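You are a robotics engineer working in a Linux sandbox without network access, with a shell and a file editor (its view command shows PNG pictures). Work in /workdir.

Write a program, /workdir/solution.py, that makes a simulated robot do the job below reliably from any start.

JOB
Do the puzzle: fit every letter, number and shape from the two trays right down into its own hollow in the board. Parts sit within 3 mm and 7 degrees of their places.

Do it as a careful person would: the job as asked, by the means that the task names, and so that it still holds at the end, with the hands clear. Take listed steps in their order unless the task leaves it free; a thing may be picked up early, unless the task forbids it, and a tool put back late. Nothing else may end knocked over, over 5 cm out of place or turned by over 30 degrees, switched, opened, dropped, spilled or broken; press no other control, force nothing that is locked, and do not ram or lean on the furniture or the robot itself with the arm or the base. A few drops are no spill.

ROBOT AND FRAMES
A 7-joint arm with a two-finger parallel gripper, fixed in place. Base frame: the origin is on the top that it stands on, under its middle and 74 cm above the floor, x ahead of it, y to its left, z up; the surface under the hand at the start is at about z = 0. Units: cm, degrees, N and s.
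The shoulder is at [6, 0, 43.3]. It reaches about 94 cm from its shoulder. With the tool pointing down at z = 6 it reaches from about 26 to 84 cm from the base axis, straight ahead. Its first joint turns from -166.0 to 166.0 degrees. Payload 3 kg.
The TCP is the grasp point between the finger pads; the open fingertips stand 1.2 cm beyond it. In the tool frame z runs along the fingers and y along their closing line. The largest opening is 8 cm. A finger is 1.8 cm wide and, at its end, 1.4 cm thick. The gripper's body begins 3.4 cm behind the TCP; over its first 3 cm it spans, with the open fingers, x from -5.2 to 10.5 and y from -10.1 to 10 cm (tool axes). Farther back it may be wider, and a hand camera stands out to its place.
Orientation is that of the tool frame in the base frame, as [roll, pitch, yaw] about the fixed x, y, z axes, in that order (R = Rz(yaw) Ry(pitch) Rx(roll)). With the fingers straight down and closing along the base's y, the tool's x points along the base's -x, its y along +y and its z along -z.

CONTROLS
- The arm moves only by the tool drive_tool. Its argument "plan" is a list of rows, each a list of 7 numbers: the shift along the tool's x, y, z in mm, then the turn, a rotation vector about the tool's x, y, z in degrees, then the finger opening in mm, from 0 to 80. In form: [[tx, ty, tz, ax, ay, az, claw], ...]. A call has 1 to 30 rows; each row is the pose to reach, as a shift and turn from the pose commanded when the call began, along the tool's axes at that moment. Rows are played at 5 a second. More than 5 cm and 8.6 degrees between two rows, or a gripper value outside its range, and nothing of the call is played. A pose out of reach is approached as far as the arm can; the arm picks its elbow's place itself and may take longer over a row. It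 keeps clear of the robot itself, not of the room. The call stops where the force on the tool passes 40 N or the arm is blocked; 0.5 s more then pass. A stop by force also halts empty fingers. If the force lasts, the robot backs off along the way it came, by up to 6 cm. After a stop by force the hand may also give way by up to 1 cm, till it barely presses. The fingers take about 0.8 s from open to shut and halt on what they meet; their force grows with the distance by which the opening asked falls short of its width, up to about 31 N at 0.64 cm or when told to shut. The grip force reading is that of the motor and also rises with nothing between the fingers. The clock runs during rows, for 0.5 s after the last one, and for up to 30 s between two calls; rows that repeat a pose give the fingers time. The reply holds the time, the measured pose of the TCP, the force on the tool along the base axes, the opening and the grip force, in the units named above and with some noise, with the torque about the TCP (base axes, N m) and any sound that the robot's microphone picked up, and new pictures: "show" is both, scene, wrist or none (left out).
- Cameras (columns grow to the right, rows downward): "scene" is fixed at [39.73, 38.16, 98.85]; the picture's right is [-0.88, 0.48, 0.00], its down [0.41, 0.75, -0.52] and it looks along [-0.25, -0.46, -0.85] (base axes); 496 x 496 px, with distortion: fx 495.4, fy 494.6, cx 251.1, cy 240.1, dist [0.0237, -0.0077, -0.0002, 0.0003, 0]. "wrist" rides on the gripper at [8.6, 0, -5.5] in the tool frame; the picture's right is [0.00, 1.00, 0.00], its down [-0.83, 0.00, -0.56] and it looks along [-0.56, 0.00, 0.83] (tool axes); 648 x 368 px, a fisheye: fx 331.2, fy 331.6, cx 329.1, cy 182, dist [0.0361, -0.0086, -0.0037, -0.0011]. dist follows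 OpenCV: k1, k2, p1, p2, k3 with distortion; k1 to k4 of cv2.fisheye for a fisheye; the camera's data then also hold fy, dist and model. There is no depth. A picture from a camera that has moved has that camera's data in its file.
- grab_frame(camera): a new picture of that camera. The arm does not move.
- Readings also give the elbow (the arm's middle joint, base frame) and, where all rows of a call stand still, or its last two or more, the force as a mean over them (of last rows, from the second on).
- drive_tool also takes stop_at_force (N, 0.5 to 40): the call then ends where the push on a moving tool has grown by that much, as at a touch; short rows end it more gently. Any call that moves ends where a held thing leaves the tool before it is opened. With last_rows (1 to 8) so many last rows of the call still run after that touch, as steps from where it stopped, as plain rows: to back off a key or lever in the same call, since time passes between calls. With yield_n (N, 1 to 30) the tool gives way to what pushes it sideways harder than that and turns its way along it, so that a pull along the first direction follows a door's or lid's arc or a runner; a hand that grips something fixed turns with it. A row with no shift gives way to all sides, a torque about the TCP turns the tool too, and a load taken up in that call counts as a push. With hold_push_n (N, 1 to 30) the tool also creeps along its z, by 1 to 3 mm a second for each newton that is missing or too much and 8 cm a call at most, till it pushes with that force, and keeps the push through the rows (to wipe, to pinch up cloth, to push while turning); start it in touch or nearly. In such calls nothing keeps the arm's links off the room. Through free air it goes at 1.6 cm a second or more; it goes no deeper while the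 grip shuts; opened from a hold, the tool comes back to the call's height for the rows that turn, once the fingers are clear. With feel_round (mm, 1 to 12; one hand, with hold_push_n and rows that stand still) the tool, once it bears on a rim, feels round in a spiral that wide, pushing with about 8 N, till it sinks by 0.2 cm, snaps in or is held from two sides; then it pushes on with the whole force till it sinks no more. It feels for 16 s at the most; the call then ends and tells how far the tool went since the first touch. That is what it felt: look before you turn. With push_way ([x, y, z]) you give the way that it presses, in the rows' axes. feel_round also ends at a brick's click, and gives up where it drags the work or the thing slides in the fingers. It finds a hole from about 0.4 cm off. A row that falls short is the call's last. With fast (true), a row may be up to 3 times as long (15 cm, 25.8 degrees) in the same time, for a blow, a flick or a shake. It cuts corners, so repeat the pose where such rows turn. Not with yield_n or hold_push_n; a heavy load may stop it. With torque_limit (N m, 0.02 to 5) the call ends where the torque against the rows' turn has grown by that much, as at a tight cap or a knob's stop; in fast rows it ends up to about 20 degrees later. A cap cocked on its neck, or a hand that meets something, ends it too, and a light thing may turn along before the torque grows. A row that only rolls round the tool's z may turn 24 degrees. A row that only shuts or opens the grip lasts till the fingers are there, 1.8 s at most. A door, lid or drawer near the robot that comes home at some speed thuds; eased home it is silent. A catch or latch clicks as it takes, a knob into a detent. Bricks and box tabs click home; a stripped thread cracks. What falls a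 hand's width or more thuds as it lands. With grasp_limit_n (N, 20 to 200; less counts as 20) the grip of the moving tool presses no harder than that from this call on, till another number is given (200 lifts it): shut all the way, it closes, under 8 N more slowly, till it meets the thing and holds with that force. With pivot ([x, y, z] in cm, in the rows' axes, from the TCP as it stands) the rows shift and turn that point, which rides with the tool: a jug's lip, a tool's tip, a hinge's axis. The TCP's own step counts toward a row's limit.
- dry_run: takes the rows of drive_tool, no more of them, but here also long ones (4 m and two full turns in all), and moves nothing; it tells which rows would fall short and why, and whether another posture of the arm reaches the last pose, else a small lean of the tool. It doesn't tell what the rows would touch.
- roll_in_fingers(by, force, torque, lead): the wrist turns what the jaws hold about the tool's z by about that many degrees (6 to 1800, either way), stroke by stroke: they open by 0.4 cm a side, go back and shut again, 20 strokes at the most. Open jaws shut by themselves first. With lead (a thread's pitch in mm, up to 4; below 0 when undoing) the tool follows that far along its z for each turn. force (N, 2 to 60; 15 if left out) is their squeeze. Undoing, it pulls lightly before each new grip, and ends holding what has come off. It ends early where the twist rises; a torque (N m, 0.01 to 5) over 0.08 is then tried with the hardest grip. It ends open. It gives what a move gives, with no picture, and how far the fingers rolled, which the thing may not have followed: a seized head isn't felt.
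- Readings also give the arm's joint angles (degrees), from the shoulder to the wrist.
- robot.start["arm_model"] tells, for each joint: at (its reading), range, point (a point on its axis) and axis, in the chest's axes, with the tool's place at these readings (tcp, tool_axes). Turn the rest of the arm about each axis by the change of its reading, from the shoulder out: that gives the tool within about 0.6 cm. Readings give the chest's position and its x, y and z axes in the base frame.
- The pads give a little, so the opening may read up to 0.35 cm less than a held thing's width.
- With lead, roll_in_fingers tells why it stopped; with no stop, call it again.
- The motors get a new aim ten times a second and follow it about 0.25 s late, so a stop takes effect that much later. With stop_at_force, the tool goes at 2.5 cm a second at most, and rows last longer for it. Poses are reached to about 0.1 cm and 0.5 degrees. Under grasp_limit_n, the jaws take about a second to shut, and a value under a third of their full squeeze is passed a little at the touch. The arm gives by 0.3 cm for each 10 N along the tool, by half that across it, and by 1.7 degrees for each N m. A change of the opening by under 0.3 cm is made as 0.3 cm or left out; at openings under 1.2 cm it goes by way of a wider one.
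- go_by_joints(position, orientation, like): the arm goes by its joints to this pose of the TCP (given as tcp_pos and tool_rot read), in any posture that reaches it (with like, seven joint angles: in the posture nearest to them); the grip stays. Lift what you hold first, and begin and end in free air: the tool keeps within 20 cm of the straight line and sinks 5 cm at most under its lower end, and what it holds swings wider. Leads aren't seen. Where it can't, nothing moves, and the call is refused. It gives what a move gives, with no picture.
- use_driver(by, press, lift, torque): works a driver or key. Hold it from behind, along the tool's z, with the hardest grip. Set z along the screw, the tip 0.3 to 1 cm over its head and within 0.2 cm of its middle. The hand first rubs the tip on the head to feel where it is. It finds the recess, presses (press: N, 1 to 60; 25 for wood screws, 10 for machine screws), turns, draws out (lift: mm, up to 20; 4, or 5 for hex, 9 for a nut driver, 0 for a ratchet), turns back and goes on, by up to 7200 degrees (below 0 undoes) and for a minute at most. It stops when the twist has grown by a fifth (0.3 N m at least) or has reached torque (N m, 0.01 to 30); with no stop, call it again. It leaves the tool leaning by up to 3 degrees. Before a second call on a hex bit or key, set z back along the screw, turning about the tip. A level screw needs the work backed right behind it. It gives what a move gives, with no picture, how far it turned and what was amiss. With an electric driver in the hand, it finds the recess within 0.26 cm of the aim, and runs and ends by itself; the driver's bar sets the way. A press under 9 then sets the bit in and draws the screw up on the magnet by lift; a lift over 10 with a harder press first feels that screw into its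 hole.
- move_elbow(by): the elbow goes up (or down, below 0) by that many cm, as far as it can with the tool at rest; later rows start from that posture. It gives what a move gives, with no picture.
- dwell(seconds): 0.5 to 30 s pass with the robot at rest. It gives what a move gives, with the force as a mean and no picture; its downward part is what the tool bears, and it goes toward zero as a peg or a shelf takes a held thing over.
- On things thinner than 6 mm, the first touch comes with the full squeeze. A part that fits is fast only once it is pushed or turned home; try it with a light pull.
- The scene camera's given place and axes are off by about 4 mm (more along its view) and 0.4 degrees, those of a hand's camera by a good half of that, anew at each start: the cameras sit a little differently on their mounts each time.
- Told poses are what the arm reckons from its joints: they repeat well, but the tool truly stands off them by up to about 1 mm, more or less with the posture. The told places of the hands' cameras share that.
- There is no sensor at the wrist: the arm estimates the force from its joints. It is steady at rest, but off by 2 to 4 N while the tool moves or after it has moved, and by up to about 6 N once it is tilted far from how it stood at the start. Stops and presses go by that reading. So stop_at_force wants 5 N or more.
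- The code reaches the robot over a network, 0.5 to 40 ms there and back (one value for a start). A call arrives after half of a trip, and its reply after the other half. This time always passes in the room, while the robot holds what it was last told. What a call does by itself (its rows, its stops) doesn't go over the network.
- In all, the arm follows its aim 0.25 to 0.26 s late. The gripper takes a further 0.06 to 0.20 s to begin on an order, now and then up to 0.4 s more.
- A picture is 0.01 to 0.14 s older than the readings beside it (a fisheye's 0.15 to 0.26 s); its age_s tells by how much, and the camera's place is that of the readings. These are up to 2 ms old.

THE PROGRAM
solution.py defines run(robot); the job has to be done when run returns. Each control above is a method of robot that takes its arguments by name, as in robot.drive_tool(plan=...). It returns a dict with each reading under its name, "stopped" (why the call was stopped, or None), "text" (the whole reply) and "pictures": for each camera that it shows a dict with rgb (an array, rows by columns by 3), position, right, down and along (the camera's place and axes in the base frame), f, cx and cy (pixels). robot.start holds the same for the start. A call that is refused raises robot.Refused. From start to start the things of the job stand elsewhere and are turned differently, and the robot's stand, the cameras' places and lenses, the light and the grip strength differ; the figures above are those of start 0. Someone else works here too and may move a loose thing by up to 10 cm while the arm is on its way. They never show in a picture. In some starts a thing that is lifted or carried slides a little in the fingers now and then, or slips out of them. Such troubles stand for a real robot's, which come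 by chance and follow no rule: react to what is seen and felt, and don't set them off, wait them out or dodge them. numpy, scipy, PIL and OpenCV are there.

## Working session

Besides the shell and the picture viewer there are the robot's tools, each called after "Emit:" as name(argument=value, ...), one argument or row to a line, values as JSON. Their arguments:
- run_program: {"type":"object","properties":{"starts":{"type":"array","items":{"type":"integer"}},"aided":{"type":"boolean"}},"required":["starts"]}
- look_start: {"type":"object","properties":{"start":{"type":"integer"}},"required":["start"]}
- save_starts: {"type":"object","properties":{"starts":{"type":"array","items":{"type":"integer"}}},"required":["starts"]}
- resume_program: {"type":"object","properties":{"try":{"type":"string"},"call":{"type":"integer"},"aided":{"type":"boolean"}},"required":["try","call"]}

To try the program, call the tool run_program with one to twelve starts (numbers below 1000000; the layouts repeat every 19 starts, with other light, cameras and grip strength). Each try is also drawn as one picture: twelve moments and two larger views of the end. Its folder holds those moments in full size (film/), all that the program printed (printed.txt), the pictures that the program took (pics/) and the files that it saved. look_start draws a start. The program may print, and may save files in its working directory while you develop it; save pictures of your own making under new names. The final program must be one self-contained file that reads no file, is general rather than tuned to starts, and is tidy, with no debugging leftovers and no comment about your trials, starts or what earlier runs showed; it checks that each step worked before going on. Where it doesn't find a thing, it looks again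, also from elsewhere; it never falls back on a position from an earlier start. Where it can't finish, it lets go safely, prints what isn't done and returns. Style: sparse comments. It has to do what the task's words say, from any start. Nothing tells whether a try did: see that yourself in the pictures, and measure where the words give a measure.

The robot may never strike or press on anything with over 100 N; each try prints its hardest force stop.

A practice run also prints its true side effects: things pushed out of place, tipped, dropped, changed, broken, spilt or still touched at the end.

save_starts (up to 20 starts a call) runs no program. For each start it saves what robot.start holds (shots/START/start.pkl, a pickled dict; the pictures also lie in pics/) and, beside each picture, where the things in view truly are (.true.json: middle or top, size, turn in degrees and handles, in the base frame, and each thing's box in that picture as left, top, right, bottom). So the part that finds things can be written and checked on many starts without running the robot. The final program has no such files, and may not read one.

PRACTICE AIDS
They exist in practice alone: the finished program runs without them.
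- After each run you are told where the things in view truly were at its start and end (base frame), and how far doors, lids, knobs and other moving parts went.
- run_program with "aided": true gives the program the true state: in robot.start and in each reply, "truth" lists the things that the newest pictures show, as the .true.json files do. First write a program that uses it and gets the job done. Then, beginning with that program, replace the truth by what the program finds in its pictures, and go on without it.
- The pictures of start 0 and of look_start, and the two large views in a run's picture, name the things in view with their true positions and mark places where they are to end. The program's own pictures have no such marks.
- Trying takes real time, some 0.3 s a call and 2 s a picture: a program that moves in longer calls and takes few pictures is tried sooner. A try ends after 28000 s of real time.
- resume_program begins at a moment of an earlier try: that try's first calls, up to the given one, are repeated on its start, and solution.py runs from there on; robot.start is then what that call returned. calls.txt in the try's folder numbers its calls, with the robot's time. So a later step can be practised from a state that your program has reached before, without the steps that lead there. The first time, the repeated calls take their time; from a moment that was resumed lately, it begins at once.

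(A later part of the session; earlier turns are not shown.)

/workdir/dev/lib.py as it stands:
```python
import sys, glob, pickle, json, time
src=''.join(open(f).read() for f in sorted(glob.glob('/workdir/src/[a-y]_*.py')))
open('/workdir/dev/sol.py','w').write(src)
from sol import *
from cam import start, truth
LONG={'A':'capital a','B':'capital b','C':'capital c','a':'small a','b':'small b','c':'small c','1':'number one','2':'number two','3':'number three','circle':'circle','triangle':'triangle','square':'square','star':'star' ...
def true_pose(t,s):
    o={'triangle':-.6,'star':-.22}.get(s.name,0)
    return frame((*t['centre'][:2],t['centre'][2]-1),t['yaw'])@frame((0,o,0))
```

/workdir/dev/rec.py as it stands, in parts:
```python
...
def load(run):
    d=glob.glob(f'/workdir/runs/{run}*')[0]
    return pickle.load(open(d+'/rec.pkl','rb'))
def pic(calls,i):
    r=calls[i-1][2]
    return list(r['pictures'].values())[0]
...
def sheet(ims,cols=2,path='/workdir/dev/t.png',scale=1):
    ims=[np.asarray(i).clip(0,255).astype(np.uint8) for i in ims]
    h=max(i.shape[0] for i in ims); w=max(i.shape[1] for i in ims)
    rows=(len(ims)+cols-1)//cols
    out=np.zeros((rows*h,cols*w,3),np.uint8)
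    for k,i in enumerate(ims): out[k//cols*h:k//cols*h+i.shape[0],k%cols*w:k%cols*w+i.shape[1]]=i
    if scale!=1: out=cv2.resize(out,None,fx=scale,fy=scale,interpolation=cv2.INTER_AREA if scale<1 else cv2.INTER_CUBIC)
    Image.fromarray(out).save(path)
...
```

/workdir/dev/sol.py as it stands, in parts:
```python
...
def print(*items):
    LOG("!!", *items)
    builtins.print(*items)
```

Emit:
run_program(
  starts=[192,193,194,196,197,200,203,204,205,207,208],
)

```text
start 192: the program ran to its end; ended at 424 s after 373 calls; force stops 0; side effects: none; picture: runs/012_start192/film.png
truly, at the start (base frame, cm): puzzle board middle [33.6, 8.3, 0.8], turned -94.0 degrees; capital a piece middle [22.4, -19.7, 1.5], turned -70.0 degrees; capital b piece middle [28.7, 34.3, 1.5], turned -130.0 degrees; capital c piece middle [30.3, -30.6, 1.5], turned -42.0 degrees; small a piece middle [37.0, 34.2, 1.5], turned -109.0 degrees; small b piece middle [39.5, -20.8, 1.5], turned -61.0 degrees; small c piece middle [20.2, 47.1, 1.5], turned -150.0 degrees; number one piece middle [38.9, -31.2, 1.5], turned -79.0 degrees; number two piece middle [38.1, 47.6, 1.5], turned -119.0 degrees; number three piece middle [31.0, -20.3, 1.5], turned -50.0 degrees; circle piece middle [20.1, 36.5, 1.5], turned -92.0 degrees; triangle piece middle [29.9, 48.2, 1.5], turned -71.0 degrees; square piece middle [21.7, -30.0, 1.5], turned -125.0 degrees; star piece middle [33.9, 41.0, 1.5], turned -80.0 degrees; left puzzle tray middle [29.1, 41.2, 0.8], turned -92.0 degrees; yellow lead middle [29.1, 60.0, 0.3]
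truly, at the end (base frame, cm): puzzle board middle [33.6, 8.3, 0.8], turned -94.0 degrees; capital a piece middle [28.0, -11.2, 1.5], turned -67.0 degrees; capital b piece middle [41.5, 14.7, 2.0], turned -93.0 degrees; capital c piece middle [41.0, 8.2, 2.0], turned -94.0 degrees; small a piece middle [34.0, 21.9, 2.0], turned -94.0 degrees; small b piece middle [34.1, 15.3, 2.0], turned -94.0 degrees; small c piece middle [33.1, 8.8, 2.0], turned -94.0 degrees; number one piece middle [27.1, 22.3, 2.0], turned -94.0 degrees; number two piece middle [26.8, 15.8, 2.0], turned -94.0 degrees; number three piece middle [26.2, 9.1, 2.0], turned -94.0 degrees; circle piece middle [37.1, 1.4, 2.0], turned -171.0 degrees; triangle piece middle [36.6, -5.4, 2.0], turned -95.0 degrees; square piece middle [29.1, 2.0, 2.0], turned -94.0 degrees; star piece middle [28.6, -5.0, 2.0], turned -166.0 degrees; right puzzle tray middle [30.6, -25.4, 0.8], turned -94.0 degrees
A: it slipped out of the fingers
A: no grip reaches it
A: no grip reaches it
A: no grip reaches it
A: no grip reaches it
A: no grip reaches it
A: no grip reaches it
A: no grip reaches it
A: no grip reaches it
A: no grip reaches it
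A: no grip reaches it
A: no grip reaches it
A: no grip reaches it
A: no grip reaches it
A: no grip reaches it
Not in their hollows: A
cpu 21

start 193: the program ran to its end; ended at 417 s after 354 calls; force stops 0; side effects: none; picture: runs/012_start193/film.png
truly, at the start (base frame, cm): puzzle board middle [34.6, -9.8, 0.8], turned -136.0 degrees; capital a piece middle [8.2, -21.6, 1.5], turned -112.0 degrees; capital b piece middle [52.7, 9.9, 1.5], turned -173.0 degrees; capital c piece middle [6.6, -35.1, 1.5], turned -84.0 degrees; small a piece middle [58.7, 4.2, 1.5], turned -152.0 degrees; small b piece middle [20.1, -34.1, 1.5], turned -103.0 degrees; small c piece middle [55.1, 25.1, 1.5], turned 167.0 degrees; number one piece middle [12.5, -41.4, 1.5], turned -121.0 degrees; number two piece middle [68.6, 13.3, 1.5], turned -162.0 degrees; number three piece middle [11.1, -28.2, 1.5], turned -49.0 degrees; circle piece middle [47.8, 17.4, 1.5], turned -135.0 degrees; triangle piece middle [63.0, 19.3, 1.5], turned -114.0 degrees; square piece middle [0.7, -28.8, 1.5], turned -167.0 degrees; star piece middle [61.0, 11.4, 1.5], turned -123.0 degrees; left puzzle tray middle [57.6, 14.7, 0.8], turned -135.0 degrees; yellow lead middle [70.1, 28.9, 0.3]
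truly, at the end (base frame, cm): puzzle board middle [34.6, -9.8, 0.8], turned -136.0 degrees; capital a piece middle [49.6, -5.7, 2.0], turned -136.0 degrees; capital b piece middle [44.7, -10.3, 2.0], turned -136.0 degrees; capital c piece middle [40.1, -14.8, 2.0], turned -137.0 degrees; small a piece middle [44.0, 0.0, 2.0], turned -136.0 degrees; small b piece middle [39.7, -4.9, 2.0], turned -136.0 degrees; small c piece middle [34.6, -9.1, 2.0], turned -136.0 degrees; number one piece middle [39.2, 4.9, 2.0], turned -136.0 degrees; number two piece middle [34.5, 0.4, 2.0], turned -136.0 degrees; number three piece middle [29.7, -4.2, 2.0], turned -136.0 degrees; circle piece middle [32.7, -17.2, 2.0], turned 169.0 degrees; triangle piece middle [27.8, -21.9, 2.0], turned -136.0 degrees; square piece middle [27.2, -11.4, 2.0], turned -136.0 degrees; star piece middle [22.2, -16.2, 2.0], turned -136.0 degrees; right puzzle tray middle [10.4, -31.5, 0.8], turned -136.0 degrees
All pieces are in their hollows.
cpu 16

start 194: the program ran to its end; ended at 398 s after 330 calls; force stops 0; side effects: none; picture: runs/012_start194/film.png
truly, at the start (base frame, cm): puzzle board middle [37.5, 1.3, 0.8], turned -132.0 degrees; capital a piece middle [16.0, -15.7, 1.5], turned -111.0 degrees; capital b piece middle [59.3, 17.7, 1.5], turned -168.0 degrees; capital c piece middle [14.7, -29.1, 1.5], turned -83.0 degrees; small a piece middle [65.8, 12.6, 1.5], turned -147.0 degrees; small b piece middle [28.1, -27.8, 1.5], turned -102.0 degrees; small c piece middle [60.3, 33.0, 1.5], turned 172.0 degrees; number one piece middle [20.7, -35.3, 1.5], turned -120.0 degrees; number two piece middle [74.8, 22.6, 1.5], turned -157.0 degrees; number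 three piece middle [22.1, -21.9, 1.5], turned -91.0 degrees; circle piece middle [53.8, 24.8, 1.5], turned -130.0 degrees; triangle piece middle [68.6, 28.0, 1.5], turned -109.0 degrees; square piece middle [8.6, -23.1, 1.5], turned -166.0 degrees; star piece middle [67.4, 19.9, 1.5], turned -118.0 degrees; left puzzle tray middle [63.7, 23.0, 0.8], turned -130.0 degrees; yellow plug middle [68.2, 43.1, 0.6], turned -135.0 degrees
truly, at the end (base frame, cm): puzzle board middle [37.5, 1.3, 0.8], turned -132.0 degrees; capital a piece middle [52.1, 6.3, 2.0], turned -133.0 degrees; capital b piece middle [47.6, 1.4, 2.0], turned -132.0 degrees; capital c piece middle [43.3, -3.4, 2.0], turned -132.0 degrees; small a piece middle [46.2, 11.7, 2.0], turned -132.0 degrees; small b piece middle [42.3, 6.4, 2.0], turned -132.0 degrees; small c piece middle [37.4, 2.0, 2.0], turned -133.0 degrees; number one piece middle [41.1, 16.3, 2.0], turned -133.0 degrees; number two piece middle [36.8, 11.5, 2.0], turned -132.0 degrees; number three piece middle [32.2, 6.5, 2.0], turned -132.0 degrees; circle piece middle [36.0, -6.3, 2.0], turned -162.0 degrees; triangle piece middle [31.4, -11.3, 2.0], turned -132.0 degrees; square piece middle [30.1, -0.8, 2.0], turned -132.0 degrees; star piece middle [25.3, -6.0, 2.0], turned 156.0 degrees; right puzzle tray middle [18.4, -25.5, 0.8], turned -135.0 degrees
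All pieces are in their hollows.
cpu 16

start 196: the program ran to its end; ended at 526 s after 461 calls; force stops 0; side effects: none; picture: runs/012_start196/film.png
truly, at the start (base frame, cm): puzzle board middle [33.5, -6.9, 0.8], turned -136.0 degrees; capital a piece middle [8.9, -22.8, 1.5], turned -111.0 degrees; capital b piece middle [53.1, 9.3, 1.5], turned -173.0 degrees; capital c piece middle [7.6, -36.2, 1.5], turned -83.0 degrees; small a piece middle [59.1, 3.6, 1.5], turned -152.0 degrees; small b piece middle [21.1, -34.9, 1.5], turned -102.0 degrees; small c piece middle [55.5, 24.5, 1.5], turned 167.0 degrees; number one piece middle [13.7, -42.4, 1.5], turned -120.0 degrees; number two piece middle [69.0, 12.7, 1.5], turned -162.0 degrees; number three piece middle [15.0, -28.9, 1.5], turned -91.0 degrees; circle piece middle [48.2, 16.8, 1.5], turned -135.0 degrees; triangle piece middle [63.3, 18.7, 1.5], turned -114.0 degrees; square piece middle [1.5, -30.1, 1.5], turned -166.0 degrees; star piece middle [61.4, 10.8, 1.5], turned -123.0 degrees; left puzzle tray middle [58.0, 14.1, 0.8], turned -135.0 degrees; yellow plug middle [61.1, 36.0, 0.6], turned -135.0 degrees
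truly, at the end (base frame, cm): puzzle board middle [33.7, -7.2, 0.8], turned -137.0 degrees; capital a piece middle [48.6, -3.3, 2.0], turned -137.0 degrees; capital b piece middle [43.8, -7.9, 2.0], turned -137.0 degrees; capital c piece middle [38.9, -12.3, 2.0], turned -137.0 degrees; small a piece middle [43.3, 2.5, 2.0], turned -137.0 degrees; small b piece middle [38.8, -2.4, 2.0], turned -137.0 degrees; small c piece middle [33.6, -6.4, 2.0], turned -138.0 degrees; number one piece middle [38.5, 7.5, 2.0], turned -137.0 degrees; number two piece middle [33.7, 3.0, 2.0], turned -137.0 degrees; number three piece middle [28.8, -1.6, 2.0], turned -137.0 degrees; circle piece middle [31.5, -14.6, 2.0], turned 168.0 degrees; triangle piece middle [26.6, -19.3, 2.0], turned -137.0 degrees; square piece middle [26.1, -8.7, 2.0], turned -137.0 degrees; star piece middle [21.2, -13.4, 2.0], turned -137.0 degrees; left puzzle tray middle [58.0, 14.1, 0.8], turned -135.0 degrees; yellow plug middle [61.1, 36.0, 0.6], turned -135.0 degrees
2: it slipped out of the fingers
2: it slipped out of the fingers
3: it slipped out of the fingers
a: it slipped out of the fingers
All pieces are in their hollows.
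cpu 27

start 197: the program ran to its end; ended at 452 s after 358 calls; force stops 0; side effects: none; picture: runs/012_start197/film.png
truly, at the start (base frame, cm): puzzle board middle [36.9, -10.9, 0.8], turned -134.0 degrees; capital a piece middle [8.0, -22.1, 1.5], turned -116.0 degrees; capital b piece middle [51.5, 10.4, 1.5], turned -174.0 degrees; capital c piece middle [5.6, -35.3, 1.5], turned -88.0 degrees; small a piece middle [57.4, 4.7, 1.5], turned -153.0 degrees; small b piece middle [19.1, -35.2, 1.5], turned -107.0 degrees; small c piece middle [54.0, 25.5, 1.5], turned 166.0 degrees; number one piece middle [11.1, -42.0, 1.5], turned -125.0 degrees; number two piece middle [67.4, 13.7, 1.5], turned -163.0 degrees; number three piece middle [13.6, -28.7, 1.5], turned -96.0 degrees; circle piece middle [46.7, 18.0, 1.5], turned -136.0 degrees; triangle piece middle [61.8, 19.7, 1.5], turned -115.0 degrees; square piece middle [0.1, -28.7, 1.5], turned -171.0 degrees; star piece middle [59.8, 11.8, 1.5], turned -124.0 degrees; left puzzle tray middle [56.4, 15.2, 0.8], turned -136.0 degrees
truly, at the end (base frame, cm): puzzle board middle [36.9, -10.9, 0.8], turned -134.0 degrees; capital a piece middle [51.7, -6.2, 2.0], turned -134.0 degrees; capital b piece middle [46.9, -11.0, 2.0], turned -133.0 degrees; capital c piece middle [42.5, -15.7, 2.0], turned -134.0 degrees; small a piece middle [45.8, -0.6, 2.0], turned -134.0 degrees; small b piece middle [41.8, -5.8, 2.0], turned -133.0 degrees; small c piece middle [36.7, -10.2, 2.0], turned -134.0 degrees; number one piece middle [40.9, 4.0, 2.0], turned -134.0 degrees; number two piece middle [36.3, -0.8, 2.0], turned -133.0 degrees; number three piece middle [31.7, -5.5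, 2.0], turned -134.0 degrees; circle piece middle [35.2, -18.5, 2.0], turned 167.0 degrees; triangle piece middle [30.5, -23.3, 2.0], turned -134.0 degrees; square piece middle [29.3, -12.9, 2.0], turned -134.0 degrees; star piece middle [24.4, -17.9, 2.0], turned 154.0 degrees; right puzzle tray middle [9.6, -32.0, 0.8], turned -140.0 degrees
All pieces are in their hollows.
cpu 54

start 200: the program ran to its end; ended at 455 s after 384 calls; force stops 0; side effects: none; picture: runs/012_start200/film.png
truly, at the start (base frame, cm): puzzle board middle [32.4, -7.9, 0.8], turned -137.0 degrees; capital a piece middle [6.2, -23.8, 1.5], turned -106.0 degrees; capital b piece middle [52.0, 10.3, 1.5], turned -166.0 degrees; capital c piece middle [6.5, -35.1, 1.5], turned -34.0 degrees; small a piece middle [58.6, 5.4, 1.5], turned -145.0 degrees; small b piece middle [19.4, -34.8, 1.5], turned -97.0 degrees; small c piece middle [52.6, 25.6, 1.5], turned 174.0 degrees; number one piece middle [12.7, -42.9, 1.5], turned -115.0 degrees; number two piece middle [67.4, 15.6, 1.5], turned -155.0 degrees; number three piece middle [12.8, -29.4, 1.5], turned -86.0 degrees; circle piece middle [46.3, 17.2, 1.5], turned -128.0 degrees; triangle piece middle [61.1, 20.8, 1.5], turned -107.0 degrees; square piece middle [-0.5, -31.8, 1.5], turned -161.0 degrees; star piece middle [60.1, 12.7, 1.5], turned -116.0 degrees; left puzzle tray middle [56.3, 15.7, 0.8], turned -128.0 degrees
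truly, at the end (base frame, cm): puzzle board middle [32.3, -7.9, 0.8], turned -136.0 degrees; capital a piece middle [47.3, -3.9, 2.0], turned -136.0 degrees; capital b piece middle [42.4, -8.5, 2.0], turned -136.0 degrees; capital c piece middle [37.7, -13.0, 2.0], turned -137.0 degrees; small a piece middle [41.8, 1.9, 2.0], turned -137.0 degrees; small b piece middle [37.5, -3.1, 2.0], turned -137.0 degrees; small c piece middle [32.3, -7.2, 2.0], turned -137.0 degrees; number one piece middle [37.0, 6.8, 2.0], turned -136.0 degrees; number two piece middle [32.3, 2.2, 2.0], turned -136.0 degrees; number three piece middle [27.4, -2.3, 2.0], turned -136.0 degrees; circle piece middle [30.3, -15.3, 2.0], turned 174.0 degrees; triangle piece middle [25.4, -20.0, 2.0], turned -137.0 degrees; square piece middle [24.8, -9.6, 2.0], turned -136.0 degrees; star piece middle [19.7, -14.3, 2.0], turned -29.0 degrees; right puzzle tray middle [9.5, -33.3, 0.8], turned -130.0 degrees
star: it slipped out of the fingers
All pieces are in their hollows.
cpu 26

start 203: the program ran to its end; ended at 511 s after 416 calls; force stops 0; side effects: none; picture: runs/012_start203/film.png
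truly, at the start (base frame, cm): puzzle board middle [33.8, -8.9, 0.8], turned -131.0 degrees; capital a piece middle [8.9, -22.8, 1.5], turned -111.0 degrees; capital b piece middle [52.6, 10.5, 1.5], turned -174.0 degrees; capital c piece middle [7.6, -36.2, 1.5], turned -83.0 degrees; small a piece middle [58.6, 4.8, 1.5], turned -153.0 degrees; small b piece middle [21.1, -34.9, 1.5], turned -102.0 degrees; small c piece middle [55.2, 25.6, 1.5], turned 166.0 degrees; number one piece middle [13.7, -42.4, 1.5], turned -120.0 degrees; number two piece middle [68.6, 13.8, 1.5], turned -163.0 degrees; number three piece middle [15.0, -28.9, 1.5], turned -91.0 degrees; circle piece middle [47.8, 18.1, 1.5], turned -136.0 degrees; triangle piece middle [63.0, 19.8, 1.5], turned -115.0 degrees; square piece middle [1.5, -30.1, 1.5], turned -166.0 degrees; star piece middle [61.0, 11.9, 1.5], turned -124.0 degrees; right puzzle tray middle [11.3, -32.5, 0.8], turned -135.0 degrees
truly, at the end (base frame, cm): puzzle board middle [33.7, -8.9, 0.8], turned -131.0 degrees; capital a piece middle [48.2, -3.6, 2.0], turned -132.0 degrees; capital b piece middle [43.9, -8.6, 2.0], turned -131.0 degrees; capital c piece middle [39.5, -13.4, 2.0], turned -132.0 degrees; small a piece middle [42.3, 1.7, 2.0], turned -131.0 degrees; small b piece middle [38.4, -3.7, 2.0], turned -131.0 degrees; small c piece middle [33.6, -8.2, 2.0], turned -132.0 degrees; number one piece middle [37.1, 6.1, 2.0], turned -132.0 degrees; number two piece middle [32.8, 1.2, 2.0], turned -131.0 degrees; number three piece middle [28.3, -3.8, 2.0], turned -131.0 degrees; circle piece middle [32.4, -16.5, 2.0], turned 169.0 degrees; triangle piece middle [27.8, -21.5, 2.0], turned -131.0 degrees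; square piece middle [26.3, -11.2, 2.0], turned -131.0 degrees; star piece middle [21.6, -16.4, 2.0], turned 157.0 degrees; left puzzle tray middle [57.6, 15.3, 0.8], turned -136.0 degrees
1: it slipped out of the fingers
b: it is not seen down in its hollow
triangle: it slipped out of the fingers
All pieces are in their hollows.
cpu 43

start 204: the program ran to its end; ended at 402 s after 345 calls; force stops 0; side effects: none; picture: runs/012_start204/film.png
truly, at the start (base frame, cm): puzzle board middle [32.7, 8.5, 0.8], turned -91.0 degrees; capital a piece middle [22.5, -19.3, 1.5], turned -70.0 degrees; capital b piece middle [28.6, 34.1, 1.5], turned -126.0 degrees; capital c piece middle [30.4, -30.2, 1.5], turned -42.0 degrees; small a piece middle [36.9, 34.6, 1.5], turned -105.0 degrees; small b piece middle [39.7, -20.4, 1.5], turned -61.0 degrees; small c piece middle [19.2, 46.2, 1.5], turned -146.0 degrees; number one piece middle [39.0, -30.9, 1.5], turned -79.0 degrees; number two piece middle [37.1, 48.0, 1.5], turned -115.0 degrees; number three piece middle [31.1, -19.9, 1.5], turned -50.0 degrees; circle piece middle [19.8, 35.7, 1.5], turned -88.0 degrees; triangle piece middle [28.8, 48.0, 1.5], turned -67.0 degrees; square piece middle [21.8, -29.6, 1.5], turned -125.0 degrees; star piece middle [33.3, 41.1, 1.5], turned -76.0 degrees; right puzzle tray middle [30.7, -25.0, 0.8], turned -94.0 degrees; green lead middle [29.1, -44.0, 0.3]
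truly, at the end (base frame, cm): puzzle board middle [32.7, 8.5, 0.8], turned -91.0 degrees; capital a piece middle [40.3, 21.9, 2.0], turned -91.0 degrees; capital b piece middle [40.3, 15.3, 2.0], turned -90.0 degrees; capital c piece middle [40.2, 8.8, 2.0], turned -91.0 degrees; small a piece middle [32.4, 22.1, 2.0], turned -91.0 degrees; small b piece middle [32.9, 15.5, 2.0], turned -91.0 degrees; small c piece middle [32.2, 8.9, 2.0], turned -91.0 degrees; number one piece middle [25.5, 22.0, 2.0], turned -90.0 degrees; number two piece middle [25.4, 15.5, 2.0], turned -91.0 degrees; number three piece middle [25.4, 8.9, 2.0], turned -91.0 degrees; circle piece middle [36.7, 1.9, 2.0], turned -164.0 degrees; triangle piece middle [36.6, -4.9, 2.0], turned -91.0 degrees; square piece middle [28.7, 1.9, 2.0], turned -91.0 degrees; star piece middle [28.5, -5.1, 2.0], turned -163.0 degrees; right puzzle tray middle [30.7, -25.0, 0.8], turned -94.0 degrees
All pieces are in their hollows.
cpu 16

start 205: the program ran to its end; ended at 444 s after 375 calls; force stops 0; side effects: none; picture: runs/012_start205/film.png
truly, at the start (base frame, cm): puzzle board middle [34.6, -8.7, 0.8], turned -135.0 degrees; capital a piece middle [9.3, -23.1, 1.5], turned -118.0 degrees; capital b piece middle [53.0, 10.6, 1.5], turned -176.0 degrees; capital c piece middle [8.1, -34.3, 1.5], turned 14.0 degrees; small a piece middle [58.6, 4.6, 1.5], turned -155.0 degrees; small b piece middle [20.0, -36.6, 1.5], turned -109.0 degrees; small c piece middle [56.3, 25.6, 1.5], turned 164.0 degrees; number one piece middle [11.8, -43.1, 1.5], turned -127.0 degrees; number two piece middle [69.1, 13.0, 1.5], turned -165.0 degrees; number three piece middle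 [14.6, -29.9, 1.5], turned -98.0 degrees; circle piece middle [48.6, 18.4, 1.5], turned -138.0 degrees; triangle piece middle [63.8, 19.4, 1.5], turned -117.0 degrees; square piece middle [1.1, -29.6, 1.5], turned -173.0 degrees; star piece middle [61.4, 11.6, 1.5], turned -126.0 degrees; left puzzle tray middle [58.2, 15.1, 0.8], turned -138.0 degrees; yellow lead middle [70.1, 28.9, 0.3]
truly, at the end (base frame, cm): puzzle board middle [34.6, -8.7, 0.8], turned -135.0 degrees; capital a piece middle [49.3, -4.3, 2.0], turned -135.0 degrees; capital b piece middle [44.7, -8.9, 2.0], turned -134.0 degrees; capital c piece middle [40.1, -13.7, 2.0], turned -135.0 degrees; small a piece middle [43.8, 1.4, 2.0], turned -135.0 degrees; small b piece middle [39.5, -3.7, 2.0], turned -134.0 degrees; small c piece middle [34.5, -8.0, 2.0], turned -135.0 degrees; number one piece middle [38.8, 6.1, 2.0], turned -135.0 degrees; number two piece middle [34.2, 1.5, 2.0], turned -135.0 degrees; number three piece middle [29.6, -3.2, 2.0], turned -135.0 degrees; circle piece middle [32.7, -16.2, 2.0], turned 165.0 degrees; triangle piece middle [28.0, -21.0, 2.0], turned -134.0 degrees; square piece middle [27.0, -10.5, 2.0], turned -135.0 degrees; star piece middle [22.2, -15.3, 2.0], turned -135.0 degrees; left puzzle tray middle [58.2, 15.1, 0.8], turned -138.0 degrees
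3: it slipped out of the fingers
star: it slipped out of the fingers
triangle: it slipped out of the fingers
All pieces are in their hollows.
cpu 19

start 207: the program ran to its end; ended at 408 s after 342 calls; force stops 0; side effects: none; picture: runs/012_start207/film.png
truly, at the start (base frame, cm): puzzle board middle [34.2, -10.3, 0.8], turned -135.0 degrees; capital a piece middle [8.8, -23.6, 1.5], turned -109.0 degrees; capital b piece middle [52.3, 10.6, 1.5], turned -175.0 degrees; capital c piece middle [9.7, -33.6, 1.5], turned 52.0 degrees; small a piece middle [58.1, 4.6, 1.5], turned -154.0 degrees; small b piece middle [21.3, -35.3, 1.5], turned -100.0 degrees; small c piece middle [55.2, 25.6, 1.5], turned 165.0 degrees; number one piece middle [14.2, -43.0, 1.5], turned -118.0 degrees; number two piece middle [68.3, 13.4, 1.5], turned -164.0 degrees; number three piece middle [15.0, -29.5, 1.5], turned -89.0 degrees; circle piece middle [47.7, 18.2, 1.5], turned -137.0 degrees; triangle piece middle [62.9, 19.6, 1.5], turned -116.0 degrees; square piece middle [1.7, -31.2, 1.5], turned -164.0 degrees; star piece middle [60.7, 11.7, 1.5], turned -125.0 degrees; right puzzle tray middle [11.5, -33.2, 0.8], turned -133.0 degrees; green lead middle [-3.5, -44.6, 0.3]
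truly, at the end (base frame, cm): puzzle board middle [34.2, -10.3, 0.8], turned -135.0 degrees; capital a piece middle [48.9, -5.8, 2.0], turned -135.0 degrees; capital b piece middle [44.4, -10.6, 2.0], turned -134.0 degrees; capital c piece middle [39.7, -15.3, 2.0], turned -135.0 degrees; small a piece middle [43.3, -0.3, 2.0], turned -135.0 degrees; small b piece middle [39.2, -5.4, 2.0], turned -134.0 degrees; small c piece middle [34.0, -9.5, 2.0], turned -135.0 degrees; number one piece middle [38.4, 4.4, 2.0], turned -135.0 degrees; number two piece middle [33.8, -0.2, 2.0], turned -134.0 degrees; number three piece middle [29.1, -4.9, 2.0], turned -135.0 degrees; circle piece middle [32.4, -17.9, 2.0], turned 165.0 degrees; triangle piece middle [27.6, -22.7, 2.0], turned -135.0 degrees; square piece middle [26.7, -12.2, 2.0], turned -135.0 degrees; star piece middle [21.7, -17.2, 2.0], turned 154.0 degrees; right puzzle tray middle [11.5, -33.2, 0.8], turned -133.0 degrees
All pieces are in their hollows.
cpu 17

start 208: the program ran to its end; ended at 398 s after 337 calls; force stops 0; side effects: none; picture: runs/012_start208/film.png
truly, at the start (base frame, cm): puzzle board middle [33.0, -7.1, 0.8], turned -136.0 degrees; capital a piece middle [9.4, -22.0, 1.5], turned -111.0 degrees; capital b piece middle [52.3, 10.9, 1.5], turned -179.0 degrees; capital c piece middle [8.1, -35.4, 1.5], turned -83.0 degrees; small a piece middle [57.7, 4.7, 1.5], turned -158.0 degrees; small b piece middle [21.5, -34.2, 1.5], turned -102.0 degrees; small c piece middle [56.2, 25.8, 1.5], turned 161.0 degrees; number one piece middle [14.1, -41.6, 1.5], turned -120.0 degrees; number two piece middle [68.5, 12.8, 1.5], turned -168.0 degrees; number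 three piece middle [15.5, -28.2, 1.5], turned -91.0 degrees; circle piece middle [48.2, 18.9, 1.5], turned -141.0 degrees; triangle piece middle [63.4, 19.3, 1.5], turned -120.0 degrees; square piece middle [2.0, -29.3, 1.5], turned -166.0 degrees; star piece middle [60.7, 11.5, 1.5], turned -129.0 degrees; right puzzle tray middle [11.8, -31.7, 0.8], turned -135.0 degrees
truly, at the end (base frame, cm): puzzle board middle [33.0, -7.1, 0.8], turned -136.0 degrees; capital a piece middle [47.9, -3.1, 2.0], turned -137.0 degrees; capital b piece middle [43.1, -7.7, 2.0], turned -136.0 degrees; capital c piece middle [38.4, -12.2, 2.0], turned -137.0 degrees; small a piece middle [42.4, 2.7, 2.0], turned -136.0 degrees; small b piece middle [38.1, -2.2, 2.0], turned -136.0 degrees; small c piece middle [32.8, -6.4, 2.0], turned -137.0 degrees; number one piece middle [37.7, 7.6, 2.0], turned -136.0 degrees; number two piece middle [32.9, 3.1, 2.0], turned -136.0 degrees; number three piece middle [28.1, -1.5, 2.0], turned -135.0 degrees; circle piece middle [31.0, -14.5, 2.0], turned 160.0 degrees; triangle piece middle [26.0, -19.3, 2.0], turned -137.0 degrees; square piece middle [25.5, -8.8, 2.0], turned -136.0 degrees; star piece middle [20.6, -13.5, 2.0], turned -136.0 degrees; left puzzle tray middle [57.6, 15.2, 0.8], turned -141.0 degrees
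All pieces are in their hollows.
cpu 15
```

```bash
cd /workdir; grep -n -A22 "plan A" runs/012_start192/log.txt | head -60; grep -n -B8 -A12 "not seen down" runs/012_start203/log.txt; grep -E "search|found" runs/012_start197/log.txt | head
```

```text
120:261 plan A 0.81 4.32 [-1.07 20.01 0.00] [-25.62 20.00] dry runs 2
121-263   seen [22.33 -19.65 0.50] -69.29 0.05 moved [0.10 -0.00 0.02]
122-266   grip -0.09 off [-0.03 -0.06 -0.03]
123-268 !! A: it slipped out of the fingers
124-279     search 0 [27.89 -10.86 3.00] [0.99 2] [[28.05 -11.75 0.63] 30.09]
125-279   found A [28.06 -11.25 1.50] -67.25 30.09 [0.99 2]
126-279 !! A: no grip reaches it
127-281 !! A: no grip reaches it
128-283 !! A: no grip reaches it
129-285 !! A: no grip reaches it
130-289 plan B 0.97 3.71 [-39.77 20.02 -0.00] [-3.62 20.00] dry runs 2
131-291   seen [28.77 34.33 0.49] -129.62 0.03 moved [-0.09 -0.10 0.01]
132-294   grip -0.01 off [-0.05 0.09 -0.01]
133-297   held [-0.04 0.07 0.01] [-0.10 1.09 -0.78] [0.88 1]
134-297   board [0.11 0.01 -0.07] -0.00 [1.00 329]
135-300   board [-0.03 0.02 -0.03] -0.00 [1.00 179]
136-302   hover [0.00 0.02 0.83] [0.22 -0.03 -0.21]
137-303   push [0 0] [0.04 -0.01 0.05] True
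138-310   check B [0.07 -0.02 -0.01] [-1.44 0.12 1.36] [1.00 2]
139-312 plan C 1.50 5.40 [-41.52 20.00 -0.00] [-93.63 20.00] dry runs 2
140-314   seen [30.26 -30.60 0.51] -41.27 0.02 moved [-0.09 0.02 0.02]
141-317   grip -0.11 off [0.02 0.02 -0.03]
142-320   held [-0.04 -0.02 0.05] [0.27 -0.77 0.26] [0.97 1]
107-205   seen [21.14 -34.87 0.51] -100.18 0.02 moved [-0.17 -0.56 0.01]
108-208   grip -0.04 off [0.01 0.00 -0.04]
109-211   held [-0.01 0.08 0.05] [0.08 -0.93 0.21] [0.99 1]
110-211   board [0.07 -0.20 0.02] 0.05 [1.00 285]
111-214   board [0.08 0.05 -0.02] 0.02 [1.00 69]
112-216   hover [0.02 0.00 0.87] [-0.51 0.02 0.06]
113-217   push [0 0] [0.03 0.03 0.02] True
114-224   check b [-0.06 -0.09 0.06] [-1.10 0.31 0.94] [0.55 2]
115:224 !! b: it is not seen down in its hollow
116-232   check b [0.04 -0.06 -0.03] [-0.88 0.22 0.76] [0.99 2]
117-234 plan triangle 0.08 4.36 [7.20 20.01 -0.00] [-9.65 20.00] dry runs 2
118-236   seen [62.48 20.04 0.52] 7.13 0.00 moved [0.02 -0.23 0.01]
119-239   grip -0.04 off [0.02 -0.01 0.03]
120-241 !! triangle: it slipped out of the fingers
121-252     search 0 [37.79 -15.60 3.00] [0.92 2] [[40.78 -12.56 1.63] 1.37]
122-252   found triangle [40.78 -12.53 2.63] 69.97 1.37 [0.92 2]
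123-254 plan triangle 0.10 4.36 [10.01 19.99 0.09] [-69.65 20.00] dry runs 2
124-256   confirm [0.06 -0.04 -0.09] 0.82 [0.45 3]
125-256   seen [40.84 -12.59 1.55] 70.26 0.95 moved [0.06 -0.04 -0.09]
126-259   grip -0.04 off [0.00 0.00 0.01]
127-262   held [-0.02 0.04 0.09] [-0.18 -0.57 0.25] [0.80 1]
 35     search 0 [68.44 35.49 3.00] [0.43 2] [[67.51 39.97 -0.99] 20.80]
 35     search 0 [68.64 38.86 3.00] [0.42 2] [[67.51 39.96 -0.98] 20.79]
 35     search 0 [64.57 37.32 3.00] [0.43 2] [[67.23 39.66 -0.28] 20.67]
 35     search 22 [68.44 35.49 3.00] [0.29 2] [[66.76 40.23 0.03] 57.98]
 35     search 22 [68.64 38.86 3.00] [0.27 2] [[67.11 39.98 0.66] 58.66]
 35     search 22 [64.57 37.32 3.00] [0.27 2] [[65.92 41.89 -1.04] 68.21]
 35     search 60 [68.44 35.49 3.00] [0.46 2] [[67.62 41.13 -0.36] 79.81]
 35     search 60 [68.64 38.86 3.00] [0.43 2] [[67.61 41.11 -0.31] 79.82]
 35     search 60 [64.57 37.32 3.00] [0.45 2] [[67.59 41.09 -0.28] 79.91]
 38     search 60 [70.31 39.77 -0.18] [0.17 3] [[65.61 41.09 1.17] 75.91]
```

```bash
cd /workdir/dev; cat > t.py <<'E'
from rec import *
st,calls=load('012_start192')
ids=[i for i in range(266,282) if calls[i-1][0]=='grab_frame']; print(ids)
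st2,c2=load('012_start197')
ids2=[i for i in range(15,42) if c2[i-1][0]=='grab_frame']; print(ids2)
ims=[pic(calls,i)['rgb'] for i in ids[:2]]+[pic(c2,i)['rgb'] for i in ids2[:6]]
sheet(ims,cols=2)
E
python3 t.py; sed -n 1,30p ../runs/012_start197/log.txt | cut -c1-150
```

```text
[276, 279]
[16, 20, 23, 26, 29, 32, 35, 38]
  4 board [36.49 -10.91 1.70] -133.68 None
 13 calibrate [-0.14 0.26 0.11] [-0.22 0.34 -0.17] [36.85 -11.01 1.60] -133.54 [1.00 4514]
 16     blob A [59.74 11.86 1.50] 0.64 [0.18 1]
 16     blob B [51.61 10.41 1.50] 0.68 [1.00 1]
 16     blob a [57.36 4.42 1.50] 0.90 [0.99 1]
 16     blob b [46.57 18.02 1.50] 1.00 [0.48 1]
 16     blob c [53.97 25.54 1.50] 1.65 [0.99 1]
 16     blob c [67.35 13.71 1.50] 1.42 [0.41 1]
 16     blob 2 [67.35 13.71 1.50] 1.50 [0.99 1]
 16     blob circle [46.57 18.02 1.50] 0.85 [0.98 1]
 16     blob triangle [61.41 19.95 1.50] 1.06 [1.00 1]
 16     blob star [59.74 11.86 1.50] 1.02 [1.00 1]
 20     blob B [0.11 -28.82 1.50] 0.78 [0.41 1]
 20     blob C [5.63 -35.32 1.50] 1.11 [0.99 1]
 20     blob b [18.90 -34.92 1.50] 0.78 [0.90 1]
 20     blob 1 [10.96 -41.90 1.50] 1.31 [1.00 1]
 20     blob 3 [13.61 -29.01 1.50] 0.86 [1.00 1]
 20     blob square [0.11 -28.82 1.50] 1.01 [0.99 1]
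 35     search 0 [68.44 35.49 3.00] [0.43 2] [[67.51 39.97 -0.99] 20.80]
 35     search 0 [68.64 38.86 3.00] [0.42 2] [[67.51 39.96 -0.98] 20.79]
 35     search 0 [64.57 37.32 3.00] [0.43 2] [[67.23 39.66 -0.28] 20.67]
 35     search 22 [68.44 35.49 3.00] [0.29 2] [[66.76 40.23 0.03] 57.98]
 35     search 22 [68.64 38.86 3.00] [0.27 2] [[67.11 39.98 0.66] 58.66]
 35     search 22 [64.57 37.32 3.00] [0.27 2] [[65.92 41.89 -1.04] 68.21]
 35     search 60 [68.44 35.49 3.00] [0.46 2] [[67.62 41.13 -0.36] 79.81]
 35     search 60 [68.64 38.86 3.00] [0.43 2] [[67.61 41.11 -0.31] 79.82]
 35     search 60 [64.57 37.32 3.00] [0.45 2] [[67.59 41.09 -0.28] 79.91]
 38     search 60 [70.31 39.77 -0.18] [0.17 3] [[65.61 41.09 1.17] 75.91]
 38     search 60 [70.08 35.81 -0.18] [0.28 3] [[66.05 41.61 1.23] 79.07]
 38     search 60 [66.92 41.81 -0.18] [0.20 3] [[67.09 39.96 1.73] 92.55]
```

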